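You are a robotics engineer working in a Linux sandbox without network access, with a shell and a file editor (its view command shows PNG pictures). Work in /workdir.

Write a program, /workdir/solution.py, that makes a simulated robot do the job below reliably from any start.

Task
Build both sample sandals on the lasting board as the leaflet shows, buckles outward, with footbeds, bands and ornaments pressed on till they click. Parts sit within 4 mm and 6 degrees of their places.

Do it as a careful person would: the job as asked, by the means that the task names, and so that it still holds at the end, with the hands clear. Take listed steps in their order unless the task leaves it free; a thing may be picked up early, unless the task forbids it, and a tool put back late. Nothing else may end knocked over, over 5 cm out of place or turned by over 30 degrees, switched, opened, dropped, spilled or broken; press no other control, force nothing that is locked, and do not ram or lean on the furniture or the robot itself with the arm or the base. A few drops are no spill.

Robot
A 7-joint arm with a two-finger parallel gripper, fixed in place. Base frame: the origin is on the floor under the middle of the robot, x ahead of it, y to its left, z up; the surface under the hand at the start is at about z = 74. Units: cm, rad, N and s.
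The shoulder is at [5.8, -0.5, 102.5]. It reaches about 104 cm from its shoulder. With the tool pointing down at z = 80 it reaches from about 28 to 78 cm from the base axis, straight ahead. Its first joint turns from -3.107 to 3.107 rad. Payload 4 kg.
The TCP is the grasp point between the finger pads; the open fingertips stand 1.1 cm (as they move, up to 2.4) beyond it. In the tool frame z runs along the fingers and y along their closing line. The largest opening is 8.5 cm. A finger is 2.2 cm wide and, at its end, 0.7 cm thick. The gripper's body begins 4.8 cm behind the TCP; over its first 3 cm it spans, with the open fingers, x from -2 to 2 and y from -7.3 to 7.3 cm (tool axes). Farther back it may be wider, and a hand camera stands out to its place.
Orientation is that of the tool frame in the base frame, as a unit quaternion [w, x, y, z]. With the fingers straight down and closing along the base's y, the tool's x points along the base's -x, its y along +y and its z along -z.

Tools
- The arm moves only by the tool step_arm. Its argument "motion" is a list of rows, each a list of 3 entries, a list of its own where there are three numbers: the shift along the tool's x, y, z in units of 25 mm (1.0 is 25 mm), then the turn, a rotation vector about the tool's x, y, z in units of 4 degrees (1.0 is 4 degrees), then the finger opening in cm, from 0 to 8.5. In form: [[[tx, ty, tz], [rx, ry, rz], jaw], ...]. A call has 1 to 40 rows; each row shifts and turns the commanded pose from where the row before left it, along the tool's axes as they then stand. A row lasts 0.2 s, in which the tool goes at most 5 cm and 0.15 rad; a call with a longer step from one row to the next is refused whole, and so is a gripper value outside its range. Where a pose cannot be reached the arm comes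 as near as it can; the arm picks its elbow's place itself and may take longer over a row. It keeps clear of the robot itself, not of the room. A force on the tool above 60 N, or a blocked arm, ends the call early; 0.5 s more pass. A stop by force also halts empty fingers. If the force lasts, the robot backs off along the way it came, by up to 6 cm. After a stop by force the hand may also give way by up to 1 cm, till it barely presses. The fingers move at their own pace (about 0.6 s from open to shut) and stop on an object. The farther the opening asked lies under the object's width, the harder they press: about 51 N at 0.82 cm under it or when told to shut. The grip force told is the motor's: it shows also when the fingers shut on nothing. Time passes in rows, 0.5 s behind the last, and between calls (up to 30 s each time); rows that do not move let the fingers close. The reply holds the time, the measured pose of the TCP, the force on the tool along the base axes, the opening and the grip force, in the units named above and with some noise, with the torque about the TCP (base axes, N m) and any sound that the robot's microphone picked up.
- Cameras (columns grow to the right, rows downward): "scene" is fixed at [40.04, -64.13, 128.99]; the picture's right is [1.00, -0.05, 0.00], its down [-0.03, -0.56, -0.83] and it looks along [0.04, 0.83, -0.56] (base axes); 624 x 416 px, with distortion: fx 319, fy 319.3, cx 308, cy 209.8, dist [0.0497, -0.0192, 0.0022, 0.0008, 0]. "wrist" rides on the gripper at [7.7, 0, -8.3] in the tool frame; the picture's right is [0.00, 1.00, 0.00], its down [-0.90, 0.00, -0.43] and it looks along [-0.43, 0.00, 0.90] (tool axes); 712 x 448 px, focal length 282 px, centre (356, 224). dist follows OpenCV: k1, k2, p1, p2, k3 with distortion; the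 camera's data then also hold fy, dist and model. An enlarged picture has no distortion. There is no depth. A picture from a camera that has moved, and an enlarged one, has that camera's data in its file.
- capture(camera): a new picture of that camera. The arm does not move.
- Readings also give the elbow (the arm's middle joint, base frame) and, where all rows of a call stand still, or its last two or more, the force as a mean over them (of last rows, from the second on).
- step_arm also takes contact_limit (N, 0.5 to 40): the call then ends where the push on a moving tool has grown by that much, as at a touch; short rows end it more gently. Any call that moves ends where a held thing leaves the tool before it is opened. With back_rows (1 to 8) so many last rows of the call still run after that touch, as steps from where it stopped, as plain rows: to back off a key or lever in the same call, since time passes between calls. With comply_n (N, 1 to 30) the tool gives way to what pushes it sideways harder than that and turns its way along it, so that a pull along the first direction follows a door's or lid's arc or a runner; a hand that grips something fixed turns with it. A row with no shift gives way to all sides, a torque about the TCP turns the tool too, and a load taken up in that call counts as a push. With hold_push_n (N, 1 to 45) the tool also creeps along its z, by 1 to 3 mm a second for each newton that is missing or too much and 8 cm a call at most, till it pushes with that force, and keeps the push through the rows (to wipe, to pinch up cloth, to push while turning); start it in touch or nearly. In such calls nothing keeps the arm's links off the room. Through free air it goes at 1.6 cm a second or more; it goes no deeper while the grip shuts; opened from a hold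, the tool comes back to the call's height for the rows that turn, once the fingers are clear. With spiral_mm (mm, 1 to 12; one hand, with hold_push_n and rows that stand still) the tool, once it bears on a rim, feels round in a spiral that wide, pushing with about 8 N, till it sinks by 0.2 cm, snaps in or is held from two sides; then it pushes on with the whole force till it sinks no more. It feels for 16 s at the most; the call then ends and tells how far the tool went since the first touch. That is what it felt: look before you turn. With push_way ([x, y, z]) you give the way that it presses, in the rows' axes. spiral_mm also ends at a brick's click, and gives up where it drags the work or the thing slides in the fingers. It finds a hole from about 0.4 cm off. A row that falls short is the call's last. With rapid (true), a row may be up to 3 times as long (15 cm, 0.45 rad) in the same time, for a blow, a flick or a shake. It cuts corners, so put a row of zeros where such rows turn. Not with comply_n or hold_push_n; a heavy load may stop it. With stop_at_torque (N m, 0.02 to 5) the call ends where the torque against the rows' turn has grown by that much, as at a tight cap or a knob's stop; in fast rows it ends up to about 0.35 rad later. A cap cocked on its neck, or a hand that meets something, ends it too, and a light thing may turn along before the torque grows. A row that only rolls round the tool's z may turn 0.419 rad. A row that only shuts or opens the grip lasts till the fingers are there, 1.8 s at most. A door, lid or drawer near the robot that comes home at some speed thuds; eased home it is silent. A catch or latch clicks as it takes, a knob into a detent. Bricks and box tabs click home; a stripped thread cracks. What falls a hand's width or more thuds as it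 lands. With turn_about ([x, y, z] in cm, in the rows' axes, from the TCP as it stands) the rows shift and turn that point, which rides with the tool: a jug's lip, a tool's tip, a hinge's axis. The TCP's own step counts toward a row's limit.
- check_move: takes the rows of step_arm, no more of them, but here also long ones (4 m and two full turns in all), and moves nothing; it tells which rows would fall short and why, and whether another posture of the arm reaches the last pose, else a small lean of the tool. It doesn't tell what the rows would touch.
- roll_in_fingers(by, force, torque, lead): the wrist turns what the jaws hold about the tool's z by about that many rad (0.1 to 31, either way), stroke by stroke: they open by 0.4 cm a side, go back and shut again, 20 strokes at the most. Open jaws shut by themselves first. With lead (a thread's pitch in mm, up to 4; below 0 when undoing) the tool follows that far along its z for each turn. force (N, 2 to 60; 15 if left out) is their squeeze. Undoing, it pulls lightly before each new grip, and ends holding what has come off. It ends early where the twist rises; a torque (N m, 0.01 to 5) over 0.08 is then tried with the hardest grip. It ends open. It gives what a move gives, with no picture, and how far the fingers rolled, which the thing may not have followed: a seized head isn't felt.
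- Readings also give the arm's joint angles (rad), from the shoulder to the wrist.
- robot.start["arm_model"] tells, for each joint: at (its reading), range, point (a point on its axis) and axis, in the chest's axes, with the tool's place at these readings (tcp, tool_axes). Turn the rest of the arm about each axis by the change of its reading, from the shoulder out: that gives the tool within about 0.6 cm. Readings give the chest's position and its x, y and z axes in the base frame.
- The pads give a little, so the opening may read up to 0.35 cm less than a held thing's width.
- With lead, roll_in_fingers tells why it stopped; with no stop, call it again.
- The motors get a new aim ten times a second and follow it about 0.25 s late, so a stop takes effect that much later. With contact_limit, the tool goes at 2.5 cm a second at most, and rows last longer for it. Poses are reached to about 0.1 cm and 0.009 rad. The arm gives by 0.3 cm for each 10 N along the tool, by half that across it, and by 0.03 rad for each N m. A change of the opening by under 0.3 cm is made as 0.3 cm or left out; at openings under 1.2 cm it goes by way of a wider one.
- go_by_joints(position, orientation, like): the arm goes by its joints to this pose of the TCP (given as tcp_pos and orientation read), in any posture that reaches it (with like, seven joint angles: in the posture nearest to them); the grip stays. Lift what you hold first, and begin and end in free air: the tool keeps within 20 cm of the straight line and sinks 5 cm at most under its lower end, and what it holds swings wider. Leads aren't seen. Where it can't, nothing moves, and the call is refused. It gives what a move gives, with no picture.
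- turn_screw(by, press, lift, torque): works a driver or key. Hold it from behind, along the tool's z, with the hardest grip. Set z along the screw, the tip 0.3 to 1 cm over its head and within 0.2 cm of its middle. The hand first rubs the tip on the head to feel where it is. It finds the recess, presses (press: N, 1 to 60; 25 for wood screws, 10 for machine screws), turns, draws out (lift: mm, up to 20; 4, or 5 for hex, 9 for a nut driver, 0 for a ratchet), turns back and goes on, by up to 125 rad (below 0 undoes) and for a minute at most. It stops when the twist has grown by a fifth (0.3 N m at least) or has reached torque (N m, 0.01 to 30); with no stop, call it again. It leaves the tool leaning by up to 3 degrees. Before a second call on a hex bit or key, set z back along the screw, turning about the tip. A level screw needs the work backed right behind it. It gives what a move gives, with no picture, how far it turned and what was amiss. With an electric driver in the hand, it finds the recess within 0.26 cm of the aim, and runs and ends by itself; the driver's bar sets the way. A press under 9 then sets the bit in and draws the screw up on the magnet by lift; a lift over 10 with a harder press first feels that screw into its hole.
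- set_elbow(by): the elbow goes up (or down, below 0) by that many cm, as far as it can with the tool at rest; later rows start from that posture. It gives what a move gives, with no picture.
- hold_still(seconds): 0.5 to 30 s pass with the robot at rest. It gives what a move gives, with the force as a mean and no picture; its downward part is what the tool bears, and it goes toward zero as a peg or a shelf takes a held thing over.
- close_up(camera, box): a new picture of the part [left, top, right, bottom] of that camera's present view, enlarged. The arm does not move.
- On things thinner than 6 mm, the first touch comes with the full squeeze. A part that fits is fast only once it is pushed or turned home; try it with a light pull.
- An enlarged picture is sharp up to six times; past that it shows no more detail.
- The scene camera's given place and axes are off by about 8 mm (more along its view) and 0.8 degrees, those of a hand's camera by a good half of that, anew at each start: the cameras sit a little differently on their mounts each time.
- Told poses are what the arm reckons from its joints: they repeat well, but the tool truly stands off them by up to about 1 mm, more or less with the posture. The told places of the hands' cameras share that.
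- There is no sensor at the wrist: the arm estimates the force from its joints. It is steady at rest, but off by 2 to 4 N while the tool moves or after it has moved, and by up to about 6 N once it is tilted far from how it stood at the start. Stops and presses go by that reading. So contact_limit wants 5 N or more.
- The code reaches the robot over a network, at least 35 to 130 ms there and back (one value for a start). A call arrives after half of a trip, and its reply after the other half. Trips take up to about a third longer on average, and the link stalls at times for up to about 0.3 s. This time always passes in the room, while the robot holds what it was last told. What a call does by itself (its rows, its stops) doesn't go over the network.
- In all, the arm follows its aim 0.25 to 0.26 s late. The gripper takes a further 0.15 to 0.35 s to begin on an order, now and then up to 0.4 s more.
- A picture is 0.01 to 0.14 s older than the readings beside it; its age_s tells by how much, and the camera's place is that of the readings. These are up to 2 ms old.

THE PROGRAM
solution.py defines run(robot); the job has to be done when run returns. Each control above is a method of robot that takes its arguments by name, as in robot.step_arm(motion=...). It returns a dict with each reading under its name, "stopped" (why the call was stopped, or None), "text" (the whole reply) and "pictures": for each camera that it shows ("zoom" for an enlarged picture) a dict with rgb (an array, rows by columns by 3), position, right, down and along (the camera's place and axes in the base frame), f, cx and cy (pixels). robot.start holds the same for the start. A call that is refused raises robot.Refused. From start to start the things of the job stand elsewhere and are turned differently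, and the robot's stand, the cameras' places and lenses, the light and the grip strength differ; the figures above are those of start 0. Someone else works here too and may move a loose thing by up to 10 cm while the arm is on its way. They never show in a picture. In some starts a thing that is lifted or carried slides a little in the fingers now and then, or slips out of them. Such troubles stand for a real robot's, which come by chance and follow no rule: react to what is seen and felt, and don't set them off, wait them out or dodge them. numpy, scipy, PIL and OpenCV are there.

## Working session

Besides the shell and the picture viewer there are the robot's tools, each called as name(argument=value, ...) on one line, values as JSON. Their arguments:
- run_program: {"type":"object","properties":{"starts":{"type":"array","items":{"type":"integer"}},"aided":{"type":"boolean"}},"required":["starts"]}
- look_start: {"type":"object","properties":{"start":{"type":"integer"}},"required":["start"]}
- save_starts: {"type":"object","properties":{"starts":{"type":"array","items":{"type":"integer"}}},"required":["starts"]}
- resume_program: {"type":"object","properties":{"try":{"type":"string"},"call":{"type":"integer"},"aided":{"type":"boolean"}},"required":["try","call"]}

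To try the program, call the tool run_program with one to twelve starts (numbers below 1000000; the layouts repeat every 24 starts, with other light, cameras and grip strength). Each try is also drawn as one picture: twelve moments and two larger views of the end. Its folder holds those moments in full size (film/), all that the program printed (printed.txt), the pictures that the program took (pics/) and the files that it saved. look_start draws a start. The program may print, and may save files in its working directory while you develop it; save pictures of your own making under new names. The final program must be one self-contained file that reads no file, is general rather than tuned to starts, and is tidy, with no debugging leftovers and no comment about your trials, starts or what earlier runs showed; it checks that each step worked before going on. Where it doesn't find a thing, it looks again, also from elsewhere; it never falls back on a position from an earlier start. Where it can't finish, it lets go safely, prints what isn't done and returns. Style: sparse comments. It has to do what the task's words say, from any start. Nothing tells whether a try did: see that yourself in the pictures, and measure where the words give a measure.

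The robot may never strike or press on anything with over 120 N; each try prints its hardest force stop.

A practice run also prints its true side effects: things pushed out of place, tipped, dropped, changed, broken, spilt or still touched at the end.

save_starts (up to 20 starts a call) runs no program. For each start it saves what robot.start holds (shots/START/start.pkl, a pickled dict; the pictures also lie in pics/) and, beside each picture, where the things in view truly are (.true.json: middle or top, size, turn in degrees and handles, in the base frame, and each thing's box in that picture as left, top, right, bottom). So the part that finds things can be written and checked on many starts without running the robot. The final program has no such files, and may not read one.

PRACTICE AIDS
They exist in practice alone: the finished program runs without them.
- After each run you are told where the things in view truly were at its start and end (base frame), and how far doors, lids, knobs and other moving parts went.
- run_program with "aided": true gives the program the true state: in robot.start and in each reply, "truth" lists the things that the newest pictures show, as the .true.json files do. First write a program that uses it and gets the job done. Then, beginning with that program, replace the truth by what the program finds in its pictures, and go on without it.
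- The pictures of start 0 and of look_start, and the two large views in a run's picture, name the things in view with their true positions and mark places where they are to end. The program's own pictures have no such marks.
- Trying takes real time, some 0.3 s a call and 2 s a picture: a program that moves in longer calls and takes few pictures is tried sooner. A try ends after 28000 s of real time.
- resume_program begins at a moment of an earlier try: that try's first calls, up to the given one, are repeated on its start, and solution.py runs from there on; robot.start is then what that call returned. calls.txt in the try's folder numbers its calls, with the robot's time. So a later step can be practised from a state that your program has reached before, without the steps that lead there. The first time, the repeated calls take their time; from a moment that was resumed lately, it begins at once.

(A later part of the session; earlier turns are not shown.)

run_program(starts=[1100,1101,1102,1103,1104,1105,1106,1107,1108,1109,1110,1111])

```text
start 1100: the program ran to its end; ended at 965 s after 531 calls; force stops 0; side effects: none; picture: runs/063_start1100/film.png
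truly, at the start (base frame, cm): left outsole middle [66.3, 9.6, 75.1], turned 94.0 degrees; left midsole middle [62.4, 56.9, 74.5], turned 91.0 degrees; right outsole middle [63.6, 46.5, 75.1], turned 87.0 degrees; right midsole middle [62.9, -2.0, 74.5], turned 92.0 degrees; left footbed middle [73.2, -16.8, 74.5], turned 121.0 degrees; toe band middle [37.8, 0.2, 75.0], turned -25.0 degrees; flower ornament middle [47.0, 0.6, 74.5], turned 171.0 degrees; buckle band middle [38.4, 70.1, 75.0], turned -179.0 degrees; instep band middle [56.9, -11.2, 75.1], turned -165.0 degrees; concho ornament middle [50.1, 11.1, 74.5], turned -101.0 degrees; right footbed middle [63.0, 66.8, 74.5], turned 86.0 degrees; toe band middle [35.6, 57.8, 75.0], turned -11.0 degrees; flower ornament middle [47.9, 55.6, 74.5], turned -107.0 degrees; buckle band middle [50.2, -20.3, 75.0], turned 31.0 degrees; instep band middle [53.2, 77.8, 75.1], turned 126.0 degrees; concho ornament middle [47.1, 43.3, 74.5], turned -128.0 degrees
truly, at the end (base frame, cm): left outsole middle [62.2, 22.7, 76.7], turned 90.0 degrees; left midsole middle [62.2, 22.7, 76.9], turned 90.0 degrees; right outsole middle [62.2, 33.3, 76.7], turned 89.0 degrees; right midsole middle [62.1, 33.3, 76.9], turned 89.0 degrees; left footbed middle [62.2, 22.7, 78.0], turned 90.0 degrees; toe band middle [55.5, 23.0, 79.8], turned 90.0 degrees; flower ornament middle [55.5, 23.0, 81.8], turned 135.0 degrees; buckle band middle [59.4, 22.6, 80.1], turned 90.0 degrees; instep band middle [63.3, 22.6, 80.8], turned 90.0 degrees; concho ornament middle [63.3, 22.6, 83.8], turned -130.0 degrees; right footbed middle [62.2, 33.3, 78.0], turned 89.0 degrees; toe band middle [55.5, 33.2, 79.8], turned 89.0 degrees;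 flower ornament middle [55.5, 33.2, 81.8], turned -136.0 degrees; buckle band middle [59.4, 33.5, 80.1], turned 89.0 degrees; instep band middle [63.3, 33.4, 80.8], turned 89.0 degrees; concho ornament middle [63.3, 33.4, 83.8], turned -159.0 degrees
left toe band: the fingers missed it
Both sandals are built.

start 1101: the program ran to its end; ended at 1176 s after 618 calls; force stops 0; side effects: none; picture: runs/063_start1101/film.png
truly, at the start (base frame, cm): left outsole middle [73.8, -0.4, 75.1], turned 93.0 degrees; left midsole middle [71.8, 50.1, 74.5], turned 90.0 degrees; right outsole middle [73.0, 35.5, 75.1], turned 88.0 degrees; right midsole middle [72.1, -10.4, 74.5], turned 90.0 degrees; left footbed middle [80.5, -27.3, 74.5], turned -107.0 degrees; toe band middle [57.9, 1.8, 75.0], turned -70.0 degrees; flower ornament middle [55.3, 22.6, 74.5], turned 79.0 degrees; buckle band middle [48.4, 57.9, 75.0], turned 124.0 degrees; instep band middle [58.6, -25.4, 75.1], turned 119.0 degrees; concho ornament middle [55.4, 8.9, 74.5], turned 77.0 degrees; right footbed middle [73.2, 61.8, 74.5], turned -96.0 degrees; toe band middle [57.2, 37.4, 75.0], turned 69.0 degrees; flower ornament middle [55.7, 15.7, 74.5], turned 118.0 degrees; buckle band middle [52.9, -8.1, 75.0], turned -156.0 degrees; instep band middle [47.9, 48.8, 75.1], turned -50.0 degrees; concho ornament middle [55.5, 30.1, 74.5], turned 86.0 degrees
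truly, at the end (base frame, cm): left outsole middle [72.1, 12.7, 76.7], turned 90.0 degrees; left midsole middle [72.2, 12.6, 76.9], turned 90.0 degrees; right outsole middle [72.1, 23.3, 76.7], turned 90.0 degrees; right midsole middle [72.2, 23.4, 76.9], turned 89.0 degrees; left footbed middle [72.1, 12.7, 78.0], turned 91.0 degrees; toe band middle [65.5, 12.8, 79.8], turned 91.0 degrees; flower ornament middle [65.5, 12.8, 81.8], turned 46.0 degrees; buckle band middle [69.4, 12.5, 80.1], turned 91.0 degrees; instep band middle [73.3, 12.5, 80.8], turned 91.0 degrees; concho ornament middle [73.3, 12.5, 83.8], turned 23.0 degrees; right footbed middle [72.1, 23.3, 78.0], turned 90.0 degrees; toe band middle [65.5, 23.2, 79.8], turned -90.0 degrees; flower ornament middle [65.5, 23.2, 81.8], turned 90.0 degrees; buckle band middle [69.4, 23.5, 80.1], turned 90.0 degrees; instep band middle [73.3, 23.5, 80.8], turned 90.0 degrees; concho ornament middle [73.3, 23.5, 83.8], turned 25.0 degrees
right footbed: the fingers came down on something
right toe band: the arm stopped on its way: the held thing left the tool; the commanded pose is now the measured one
Both sandals are built.

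start 1102: the program ran to its end; ended at 855 s after 484 calls; force stops 0; side effects: none; picture: runs/063_start1102/film.png
truly, at the start (base frame, cm): left outsole middle [71.0, 14.6, 75.1], turned 94.0 degrees; left midsole middle [74.6, 60.9, 74.5], turned 83.0 degrees; right outsole middle [68.5, 49.9, 75.1], turned 87.0 degrees; right midsole middle [66.9, 4.3, 74.5], turned 87.0 degrees; left footbed middle [73.2, -13.2, 74.5], turned 24.0 degrees; toe band middle [48.9, 6.8, 75.0], turned -119.0 degrees; flower ornament middle [51.3, 15.6, 74.5], turned -14.0 degrees; buckle band middle [51.5, 65.1, 75.0], turned -74.0 degrees; instep band middle [53.9, -15.1, 75.1], turned 146.0 degrees; concho ornament middle [51.4, 22.1, 74.5], turned 92.0 degrees; right footbed middle [61.6, 74.8, 74.5], turned 92.0 degrees; toe band middle [34.5, 66.8, 75.0], turned 39.0 degrees; flower ornament middle [50.3, 26.6, 74.5], turned 70.0 degrees; buckle band middle [53.7, -6.5, 75.0], turned 12.0 degrees; instep band middle [52.2, 48.8, 75.1], turned 105.0 degrees; concho ornament middle [50.4, 57.3, 74.5], turned 17.0 degrees
truly, at the end (base frame, cm): left outsole middle [67.1, 27.8, 76.7], turned 90.0 degrees; left midsole middle [67.1, 27.9, 76.9], turned 90.0 degrees; right outsole middle [67.2, 38.3, 76.7], turned 90.0 degrees; right midsole middle [67.2, 38.4, 76.9], turned 90.0 degrees; left footbed middle [67.1, 27.8, 78.0], turned 90.0 degrees; toe band middle [60.5, 28.1, 79.8], turned 90.0 degrees; flower ornament middle [60.5, 28.1, 81.8], turned -45.0 degrees; buckle band middle [64.4, 27.7, 80.1], turned 90.0 degrees; instep band middle [68.3, 27.7, 80.8], turned 90.0 degrees; concho ornament middle [68.3, 27.7, 83.8], turned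 136.0 degrees; right footbed middle [67.2, 38.3, 78.0], turned 90.0 degrees; toe band middle [60.5, 38.2, 79.8], turned 90.0 degrees; flower ornament middle [60.5, 38.2, 81.8], turned 45.0 degrees; buckle band middle [64.4, 38.5, 80.1], turned 90.0 degrees; instep band middle [68.3, 38.5, 80.8], turned 90.0 degrees; concho ornament middle [68.3, 38.5, 83.8], turned 17.0 degrees
Both sandals are built.

start 1103: the program ran to its end; ended at 949 s after 522 calls; force stops 0; side effects: none; picture: runs/063_start1103/film.png
truly, at the start (base frame, cm): left outsole middle [63.0, 0.5, 75.1], turned 92.0 degrees; left midsole middle [69.1, 45.9, 74.5], turned 98.0 degrees; right outsole middle [64.2, 34.5, 75.1], turned 88.0 degrees; right midsole middle [64.6, -9.2, 74.5], turned 91.0 degrees; left footbed middle [57.0, -27.9, 74.5], turned -10.0 degrees; toe band middle [45.7, -8.4, 75.0], turned 136.0 degrees; flower ornament middle [46.0, -0.3, 74.5], turned 44.0 degrees; buckle band middle [27.1, 47.0, 75.0], turned -5.0 degrees; instep band middle [47.1, -17.9, 75.1], turned -9.0 degrees; concho ornament middle [45.3, 5.9, 74.5], turned 113.0 degrees; right footbed middle [62.1, 64.3, 74.5], turned 14.0 degrees; toe band middle [38.9, 45.1, 75.0], turned -180.0 degrees; flower ornament middle [45.5, 17.0, 74.5], turned 113.0 degrees; buckle band middle [29.2, -8.2, 75.0], turned -136.0 degrees; instep band middle [46.8, 42.8, 75.1], turned 175.0 degrees; concho ornament middle [45.5, 29.7, 74.5], turned 81.0 degrees
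truly, at the end (base frame, cm): left outsole middle [62.1, 12.9, 76.7], turned 90.0 degrees; left midsole middle [62.1, 12.9, 76.9], turned 90.0 degrees; right outsole middle [62.1, 23.4, 76.7], turned 90.0 degrees; right midsole middle [62.1, 23.4, 76.9], turned 90.0 degrees; left footbed middle [62.1, 12.9, 78.0], turned 90.0 degrees; toe band middle [55.5, 13.1, 79.8], turned 90.0 degrees; flower ornament middle [55.5, 13.1, 81.8], turned 45.0 degrees; buckle band middle [59.4, 12.7, 80.1], turned 90.0 degrees; instep band middle [63.3, 12.7, 80.8], turned 90.0 degrees; concho ornament middle [63.3, 12.7, 83.8], turned 127.0 degrees; right footbed middle [62.1, 23.4, 78.0], turned 90.0 degrees; toe band middle [55.4, 23.2, 79.8], turned -90.0 degrees; flower ornament middle [55.4, 23.2, 81.8], turned 90.0 degrees; buckle band middle [59.3, 23.5, 80.1], turned 90.0 degrees; instep band middle [63.3, 23.5, 80.8], turned 90.0 degrees; concho ornament middle [63.3, 23.5, 83.8], turned 95.0 degrees
left buckle band: the arm stopped in row 5: the held thing left the tool; the commanded pose is now the measured one
Both sandals are built.

start 1104: the program ran to its end; ended at 872 s after 500 calls; force stops 0; side effects: none; picture: runs/063_start1104/film.png
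truly, at the start (base frame, cm): left outsole middle [63.0, 10.5, 75.1], turned 92.0 degrees; left midsole middle [72.7, 58.9, 74.5], turned 88.0 degrees; right outsole middle [62.1, 45.8, 75.1], turned 93.0 degrees; right midsole middle [70.6, 0.4, 74.5], turned 90.0 degrees; left footbed middle [62.9, -18.4, 74.5], turned -37.0 degrees; toe band middle [47.1, 7.7, 75.0], turned 7.0 degrees; flower ornament middle [46.6, 44.9, 74.5], turned -92.0 degrees; buckle band middle [41.3, 54.1, 75.0], turned -56.0 degrees; instep band middle [36.6, 1.7, 75.1], turned 54.0 degrees; concho ornament middle [46.0, 15.3, 74.5], turned 112.0 degrees; right footbed middle [61.8, 74.9, 74.5], turned 46.0 degrees; toe band middle [43.9, 73.1, 75.0], turned 171.0 degrees; flower ornament middle [45.0, 28.5, 74.5], turned 168.0 degrees; buckle band middle [51.4, -0.9, 75.0], turned -91.0 degrees; instep band middle [46.4, 66.1, 75.1], turned 105.0 degrees; concho ornament middle [50.8, 53.7, 74.5], turned -17.0 degrees
truly, at the end (base frame, cm): left outsole middle [62.1, 22.8, 76.7], turned 90.0 degrees; left midsole middle [62.1, 22.8, 76.9], turned 90.0 degrees; right outsole middle [62.1, 33.3, 76.7], turned 89.0 degrees; right midsole middle [62.0, 33.3, 76.9], turned 89.0 degrees; left footbed middle [62.1, 22.8, 78.0], turned 90.0 degrees; toe band middle [55.5, 23.0, 79.8], turned 90.0 degrees; flower ornament middle [55.5, 23.0, 81.8], turned -90.0 degrees; buckle band middle [59.4, 22.6, 80.1], turned 90.0 degrees; instep band middle [63.3, 22.6, 80.8], turned 90.0 degrees; concho ornament middle [63.3, 22.6, 83.8], turned 71.0 degrees; right footbed middle [62.1, 33.3, 78.0], turned 89.0 degrees; toe band middle [55.5, 33.2, 79.8], turned 90.0 degrees; flower ornament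 middle [55.5, 33.2, 81.8], turned 135.0 degrees; buckle band middle [59.3, 33.5, 80.1], turned 89.0 degrees; instep band middle [63.3, 33.4, 80.8], turned 89.0 degrees; concho ornament middle [63.3, 33.4, 83.8], turned -27.0 degrees
Both sandals are built.

start 1105: the program ran to its end; ended at 907 s after 513 calls; force stops 0; side effects: none; picture: runs/063_start1105/film.png
truly, at the start (base frame, cm): left outsole middle [68.3, -4.7, 75.1], turned 91.0 degrees; left midsole middle [70.6, 40.9, 74.5], turned -96.0 degrees; right outsole middle [70.0, 30.0, 75.1], turned 92.0 degrees; right midsole middle [66.8, -16.8, 74.5], turned 85.0 degrees; left footbed middle [71.2, -31.2, 74.5], turned 103.0 degrees; toe band middle [53.2, -3.9, 76.0], turned 121.0 degrees; buckle band middle [51.2, 60.5, 75.0], turned -168.0 degrees; instep band middle [69.9, -38.0, 75.2], turned -172.0 degrees; concho ornament middle [41.5, -14.4, 74.5], turned 82.0 degrees; right footbed middle [75.6, 60.5, 74.5], turned 99.0 degrees; toe band middle [51.7, 45.7, 75.0], turned 84.0 degrees; flower ornament middle [50.0, 23.0, 74.5], turned 124.0 degrees; buckle band middle [48.5, -12.9, 75.0], turned -40.0 degrees; instep band middle [39.7, 52.0, 75.1], turned 145.0 degrees; concho ornament middle [53.6, 33.1, 74.5], turned 84.0 degrees; leaflet middle [36.6, 13.0, 87.3], turned 90.0 degrees
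truly, at the end (base frame, cm): left outsole middle [67.1, 7.8, 76.7], turned 90.0 degrees; left midsole middle [67.2, 7.7, 76.9], turned 90.0 degrees; right outsole middle [67.1, 18.1, 76.7], turned 90.0 degrees; right midsole middle [67.1, 18.1, 76.9], turned 90.0 degrees; left footbed middle [67.1, 7.8, 78.0], turned 90.0 degrees; toe band middle [60.5, 8.0, 79.8], turned 90.0 degrees; flower ornament middle [60.5, 8.0, 81.8], turned -45.0 degrees; buckle band middle [64.4, 7.6, 80.1], turned 90.0 degrees; instep band middle [68.3, 7.6, 80.8], turned 90.0 degrees; concho ornament middle [68.3, 7.6, 83.8], turned 66.0 degrees; right footbed middle [67.1, 18.1, 78.0], turned 90.0 degrees; toe band middle [60.5, 17.9, 79.8], turned 90.0 degrees; flower ornament middle [60.5, 17.9, 81.8], turned 90.0 degrees; buckle band middle [64.3, 18.3, 80.1], turned 90.0 degrees; instep band middle [68.3, 18.3, 80.8], turned 90.0 degrees; concho ornament middle [68.3, 18.3, 83.8], turned 84.0 degrees
left outsole: the arm stopped in row 4: the held thing left the tool; the commanded pose is now the measured one
right midsole: the fingers came down on something
Both sandals are built.

start 1106: the program ran to its end; ended at 901 s after 493 calls; force stops 0; side effects: none; picture: runs/063_start1106/film.png
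truly, at the start (base frame, cm): left outsole middle [64.9, 4.9, 75.1], turned 85.0 degrees; left midsole middle [59.8, 53.3, 74.5], turned 82.0 degrees; right outsole middle [65.6, 40.5, 75.1], turned 90.0 degrees; right midsole middle [63.4, -7.0, 74.5], turned 88.0 degrees; left footbed middle [76.8, -23.1, 74.5], turned -119.0 degrees; toe band middle [45.2, 6.0, 76.0], turned 87.0 degrees; flower ornament middle [46.5, 23.7, 74.5], turned 94.0 degrees; buckle band middle [37.9, 61.7, 75.0], turned 141.0 degrees; instep band middle [50.9, -19.8, 75.1], turned -137.0 degrees; concho ornament middle [50.2, 6.6, 74.5], turned 87.0 degrees; right footbed middle [56.1, 67.1, 74.5], turned -105.0 degrees; toe band middle [42.3, 50.5, 75.0], turned -12.0 degrees; buckle band middle [47.7, -9.2, 75.0], turned -74.0 degrees; instep band middle [28.7, 56.1, 75.1], turned 83.0 degrees; concho ornament middle [48.0, 39.7, 74.5], turned 18.0 degrees; leaflet middle [31.7, 22.9, 87.3], turned 92.0 degrees
truly, at the end (base frame, cm): left outsole middle [62.0, 17.8, 76.7], turned 90.0 degrees; left midsole middle [62.1, 17.8, 76.9], turned 90.0 degrees; right outsole middle [62.1, 28.3, 76.7], turned 90.0 degrees; right midsole middle [62.1, 28.3, 76.9], turned 89.0 degrees; left footbed middle [62.0, 17.8, 78.0], turned 90.0 degrees; toe band middle [55.4, 18.0, 79.8], turned 90.0 degrees; flower ornament middle [55.4, 18.0, 81.8], turned 90.0 degrees; buckle band middle [59.2, 17.7, 80.1], turned 90.0 degrees; instep band middle [63.2, 17.7, 80.8], turned 90.0 degrees; concho ornament middle [63.2, 17.7, 83.8], turned 123.0 degrees; right footbed middle [62.1, 28.3, 78.0], turned 89.0 degrees; toe band middle [55.5, 28.1, 79.8], turned 89.0 degrees; flower ornament middle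 [55.5, 28.1, 81.8], turned 44.0 degrees; buckle band middle [59.4, 28.4, 80.1], turned 89.0 degrees; instep band middle [63.3, 28.4, 80.8], turned 89.0 degrees; concho ornament middle [63.3, 28.4, 83.8], turned 7.0 degrees
right instep band: the arm stopped on its way: the held thing left the tool; the commanded pose is now the measured one
Both sandals are built.

start 1107: the program ran to its end; ended at 806 s after 454 calls; force stops 0; side effects: none; picture: runs/063_start1107/film.png
truly, at the start (base frame, cm): left outsole middle [9.3, -60.5, 75.1], turned 2.0 degrees; left midsole middle [59.2, -60.8, 74.5], turned -16.0 degrees; right outsole middle [44.8, -59.1, 75.1], turned -1.0 degrees; right midsole middle [-0.5, -57.5, 74.5], turned -1.0 degrees; left footbed middle [-12.5, -67.2, 74.5], turned 16.0 degrees; toe band middle [12.3, -44.7, 76.0], turned -24.0 degrees; flower ornament middle [54.5, -32.8, 74.5], turned 2.0 degrees; buckle band middle [56.6, -42.5, 75.0], turned -51.0 degrees; instep band middle [-17.2, -43.4, 75.1], turned -145.0 degrees; concho ornament middle [18.8, -39.7, 74.5], turned 167.0 degrees; right footbed middle [74.3, -56.0, 74.5], turned 179.0 degrees; toe band middle [67.5, -37.4, 75.0], turned -104.0 degrees; flower ornament middle [2.0, -40.5, 74.5], turned 119.0 degrees; buckle band middle [-4.7, -41.4, 75.0], turned 1.0 degrees; instep band middle [76.4, -34.7, 75.1], turned -83.0 degrees; concho ornament middle [48.6, -39.5, 74.5], turned -33.0 degrees
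truly, at the end (base frame, cm): left outsole middle [22.7, -57.2, 76.7], turned 0.0 degrees; left midsole middle [22.6, -57.2, 76.9], turned 0.0 degrees; right outsole middle [33.3, -57.2, 76.7], turned 0.0 degrees; right midsole middle [33.3, -57.2, 76.9], turned 0.0 degrees; left footbed middle [22.7, -57.2, 78.0], turned 0.0 degrees; toe band middle [22.9, -50.5, 79.8], turned 0.0 degrees; flower ornament middle [22.9, -50.5, 81.8], turned -90.0 degrees; buckle band middle [22.5, -54.4, 80.1], turned 0.0 degrees; instep band middle [22.5, -58.3, 80.8], turned 180.0 degrees; concho ornament middle [22.5, -58.3, 83.8], turned -163.0 degrees; right footbed middle [33.3, -57.2, 78.0], turned 0.0 degrees; toe band middle [33.1, -50.5, 79.8], turned 0.0 degrees; flower ornament middle [33.1, -50.5, 81.8], turned 0.0 degrees; buckle band middle [33.4, -54.4, 80.1], turned 0.0 degrees; instep band middle [33.4, -58.3, 80.8], turned 0.0 degrees; concho ornament middle [33.4, -58.3, 83.8], turned -73.0 degrees
left instep band: the arm stopped on its way: the held thing left the tool; the commanded pose is now the measured one
Both sandals are built.

start 1108: the program ran to its end; ended at 991 s after 546 calls; force stops 0; side effects: none; picture: runs/063_start1108/film.png
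truly, at the start (base frame, cm): left outsole middle [67.7, 4.6, 75.1], turned 87.0 degrees; left midsole middle [70.2, 52.0, 74.5], turned 93.0 degrees; right outsole middle [69.4, 40.7, 75.1], turned 87.0 degrees; right midsole middle [70.3, -5.4, 74.5], turned 89.0 degrees; left footbed middle [68.4, -22.5, 74.5], turned 5.0 degrees; toe band middle [51.5, 7.9, 75.0], turned -32.0 degrees; flower ornament middle [50.3, 24.9, 74.5], turned -167.0 degrees; buckle band middle [37.2, 54.5, 75.0], turned -176.0 degrees; instep band middle [53.1, -11.7, 75.1], turned -24.0 degrees; concho ornament middle [54.5, 36.7, 74.5], turned -125.0 degrees; right footbed middle [74.4, 64.4, 74.5], turned 86.0 degrees; toe band middle [49.2, 52.9, 75.0], turned 139.0 degrees; flower ornament middle [51.8, 0.6, 74.5], turned 177.0 degrees; buckle band middle [57.1, -22.9, 75.0], turned 28.0 degrees; instep band middle [44.7, 62.7, 75.1], turned 64.0 degrees; concho ornament middle [49.5, 41.4, 74.5], turned 108.0 degrees
truly, at the end (base frame, cm): left outsole middle [67.1, 17.7, 76.7], turned 90.0 degrees; left midsole middle [67.1, 17.7, 76.9], turned 90.0 degrees; right outsole middle [67.2, 28.3, 76.7], turned 90.0 degrees; right midsole middle [67.1, 28.3, 76.9], turned 89.0 degrees; left footbed middle [67.1, 17.7, 78.0], turned 90.0 degrees; toe band middle [60.5, 17.9, 79.8], turned 90.0 degrees; flower ornament middle [60.5, 17.9, 81.8], turned -180.0 degrees; buckle band middle [64.4, 17.5, 80.1], turned 90.0 degrees; instep band middle [68.3, 17.5, 80.8], turned 90.0 degrees; concho ornament middle [68.3, 17.5, 83.8], turned -124.0 degrees; right footbed middle [67.2, 28.3, 78.0], turned 90.0 degrees; toe band middle [60.5, 28.1, 79.8], turned 90.0 degrees; flower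 ornament middle [60.5, 28.1, 81.8], turned 135.0 degrees; buckle band middle [64.4, 28.4, 80.1], turned 90.0 degrees; instep band middle [68.3, 28.4, 80.8], turned 90.0 degrees; concho ornament middle [68.3, 28.4, 83.8], turned 112.0 degrees
right outsole: it is not where it was
Both sandals are built.

start 1109: the program ran to its end; ended at 836 s after 442 calls; force stops 0; side effects: none; picture: runs/063_start1109/film.png
truly, at the start (base frame, cm): left outsole middle [64.8, -4.5, 75.1], turned 82.0 degrees; left midsole middle [63.5, 41.5, 74.5], turned 90.0 degrees; right outsole middle [66.0, 31.8, 75.1], turned 89.0 degrees; right midsole middle [62.9, -16.1, 74.5], turned -90.0 degrees; left footbed middle [65.7, -30.1, 74.5], turned 95.0 degrees; toe band middle [46.3, -13.3, 75.0], turned 104.0 degrees; flower ornament middle [48.1, -1.9, 74.5], turned 136.0 degrees; buckle band middle [54.7, 53.4, 75.0], turned -21.0 degrees; instep band middle [47.5, -30.4, 75.1], turned -108.0 degrees; concho ornament middle [48.0, -20.5, 74.5], turned -28.0 degrees; right footbed middle [71.2, 56.0, 74.5], turned -120.0 degrees; toe band middle [46.6, 39.7, 75.0], turned -118.0 degrees; flower ornament middle [45.2, 7.1, 74.5], turned -138.0 degrees; buckle band middle [34.8, -14.2, 75.0], turned -153.0 degrees; instep band middle [28.0, 51.2, 75.1], turned -64.0 degrees; concho ornament middle [45.7, 30.6, 74.5], turned -9.0 degrees
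truly, at the end (base frame, cm): left outsole middle [62.1, 7.7, 76.7], turned 90.0 degrees; left midsole middle [62.1, 7.7, 76.9], turned 90.0 degrees; right outsole middle [62.0, 18.3, 76.7], turned 90.0 degrees; right midsole middle [62.0, 18.3, 76.9], turned 90.0 degrees; left footbed middle [62.1, 7.7, 78.0], turned 90.0 degrees; toe band middle [55.5, 7.9, 79.8], turned -90.0 degrees; flower ornament middle [55.5, 7.9, 81.8], turned 135.0 degrees; buckle band middle [59.4, 7.6, 80.1], turned 90.0 degrees; instep band middle [63.3, 7.6, 80.8], turned 90.0 degrees; concho ornament middle [63.3, 7.6, 83.8], turned 32.0 degrees; right footbed middle [62.0, 18.3, 78.0], turned 90.0 degrees; toe band middle [55.4, 18.0, 79.8], turned 90.0 degrees; flower ornament middle [55.4, 18.0, 81.8], turned -180.0 degrees; buckle band middle [59.2, 18.4, 80.1], turned 90.0 degrees; instep band middle [63.2, 18.4, 80.8], turned 90.0 degrees; concho ornament middle [63.2, 18.4, 83.8], turned -4.0 degrees
Both sandals are built.

start 1110: the program ran to its end; ended at 898 s after 489 calls; force stops 0; side effects: none; picture: runs/063_start1110/film.png
truly, at the start (base frame, cm): left outsole middle [67.8, 1.4, 75.1], turned 92.0 degrees; left midsole middle [67.5, 46.5, 74.5], turned 89.0 degrees; right outsole middle [69.8, 36.4, 75.1], turned 91.0 degrees; right midsole middle [70.0, -10.1, 74.5], turned 88.0 degrees; left footbed middle [72.5, -20.6, 74.5], turned 91.0 degrees; toe band middle [52.1, -5.1, 75.0], turned 74.0 degrees; flower ornament middle [51.2, 48.6, 74.5], turned 73.0 degrees; buckle band middle [47.3, 60.9, 75.0], turned 55.0 degrees; instep band middle [61.3, -34.2, 75.1], turned -94.0 degrees; concho ornament middle [50.2, 26.1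, 74.5], turned 56.0 degrees; right footbed middle [67.9, 64.4, 74.5], turned 177.0 degrees; toe band middle [43.3, 50.5, 75.0], turned -54.0 degrees; flower ornament middle [44.1, -7.2, 74.5], turned 155.0 degrees; buckle band middle [52.7, -27.1, 75.0], turned 10.0 degrees; instep band middle [53.0, 36.0, 75.1], turned -146.0 degrees; concho ornament middle [52.2, 53.8, 74.5], turned -102.0 degrees
truly, at the end (base frame, cm): left outsole middle [67.2, 12.7, 76.7], turned 90.0 degrees; left midsole middle [67.1, 12.8, 76.9], turned 90.0 degrees; right outsole middle [67.0, 23.3, 76.7], turned 90.0 degrees; right midsole middle [67.0, 23.2, 76.9], turned 90.0 degrees; left footbed middle [67.2, 12.7, 78.0], turned 90.0 degrees; toe band middle [60.5, 13.0, 79.8], turned 90.0 degrees; flower ornament middle [60.5, 13.0, 81.8], turned 45.0 degrees; buckle band middle [64.4, 12.6, 80.1], turned 90.0 degrees; instep band middle [68.3, 12.6, 80.8], turned 90.0 degrees; concho ornament middle [68.3, 12.6, 83.8], turned 17.0 degrees; right footbed middle [67.0, 23.3, 78.0], turned 90.0 degrees; toe band middle [60.4, 23.1, 79.8], turned 90.0 degrees; flower ornament middle [60.4, 23.1, 81.8], turned -135.0 degrees; buckle band middle [64.3, 23.4, 80.1], turned 90.0 degrees; instep band middle [68.2, 23.4, 80.8], turned 90.0 degrees; concho ornament middle [68.2, 23.4, 83.8], turned -113.0 degrees
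right outsole: the arm stopped in row 5: the held thing left the tool; the commanded pose is now the measured one
left instep band: the arm stopped on its way: the held thing left the tool; the commanded pose is now the measured one
Both sandals are built.

start 1111: the program ran to its end; ended at 805 s after 452 calls; force stops 0; side effects: none; picture: runs/063_start1111/film.png
truly, at the start (base frame, cm): left outsole middle [73.4, 1.5, 75.1], turned 92.0 degrees; left midsole middle [66.6, 48.7, 74.5], turned 91.0 degrees; right outsole middle [68.0, 35.5, 75.1], turned 88.0 degrees; right midsole middle [72.0, -9.5, 74.5], turned 84.0 degrees; left footbed middle [62.4, -19.8, 74.5], turned 88.0 degrees; toe band middle [52.4, 0.5, 76.0], turned 98.0 degrees; flower ornament middle [49.7, 22.3, 74.5], turned 73.0 degrees; buckle band middle [49.9, 46.2, 75.0], turned -82.0 degrees; instep band middle [55.5, -32.7, 75.1], turned 143.0 degrees; concho ornament middle [49.8, 16.6, 74.5], turned 160.0 degrees; right footbed middle [67.8, 58.2, 74.5], turned 90.0 degrees; toe band middle [53.0, 35.2, 75.0], turned 63.0 degrees; flower ornament middle [53.7, -10.1, 74.5], turned 123.0 degrees; buckle band middle [72.2, -30.3, 75.0], turned 79.0 degrees; instep band middle [63.9, 70.3, 75.1], turned 95.0 degrees; concho ornament middle [49.8, 27.0, 74.5], turned 90.0 degrees
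truly, at the end (base frame, cm): left outsole middle [67.2, 12.8, 76.7], turned 90.0 degrees; left midsole middle [67.1, 12.8, 76.9], turned 90.0 degrees; right outsole middle [67.1, 23.3, 76.7], turned 90.0 degrees; right midsole middle [67.1, 23.3, 76.9], turned 90.0 degrees; left footbed middle [67.2, 12.8, 78.0], turned 90.0 degrees; toe band middle [60.5, 13.0, 79.8], turned 90.0 degrees; flower ornament middle [60.5, 13.0, 81.8], turned 45.0 degrees; buckle band middle [64.4, 12.6, 80.1], turned 90.0 degrees; instep band middle [68.3, 12.6, 80.8], turned 90.0 degrees; concho ornament middle [68.3, 12.6, 83.8], turned -172.0 degrees; right footbed middle [67.1, 23.3, 78.0], turned 89.0 degrees; toe band middle [60.5, 23.2, 79.8], turned 89.0 degrees; flower ornament middle [60.5, 23.2, 81.8], turned 90.0 degrees; buckle band middle [64.3, 23.5, 80.1], turned 90.0 degrees; instep band middle [68.3, 23.5, 80.8], turned 89.0 degrees; concho ornament middle [68.3, 23.5, 83.8], turned 123.0 degrees
Both sandals are built.
```

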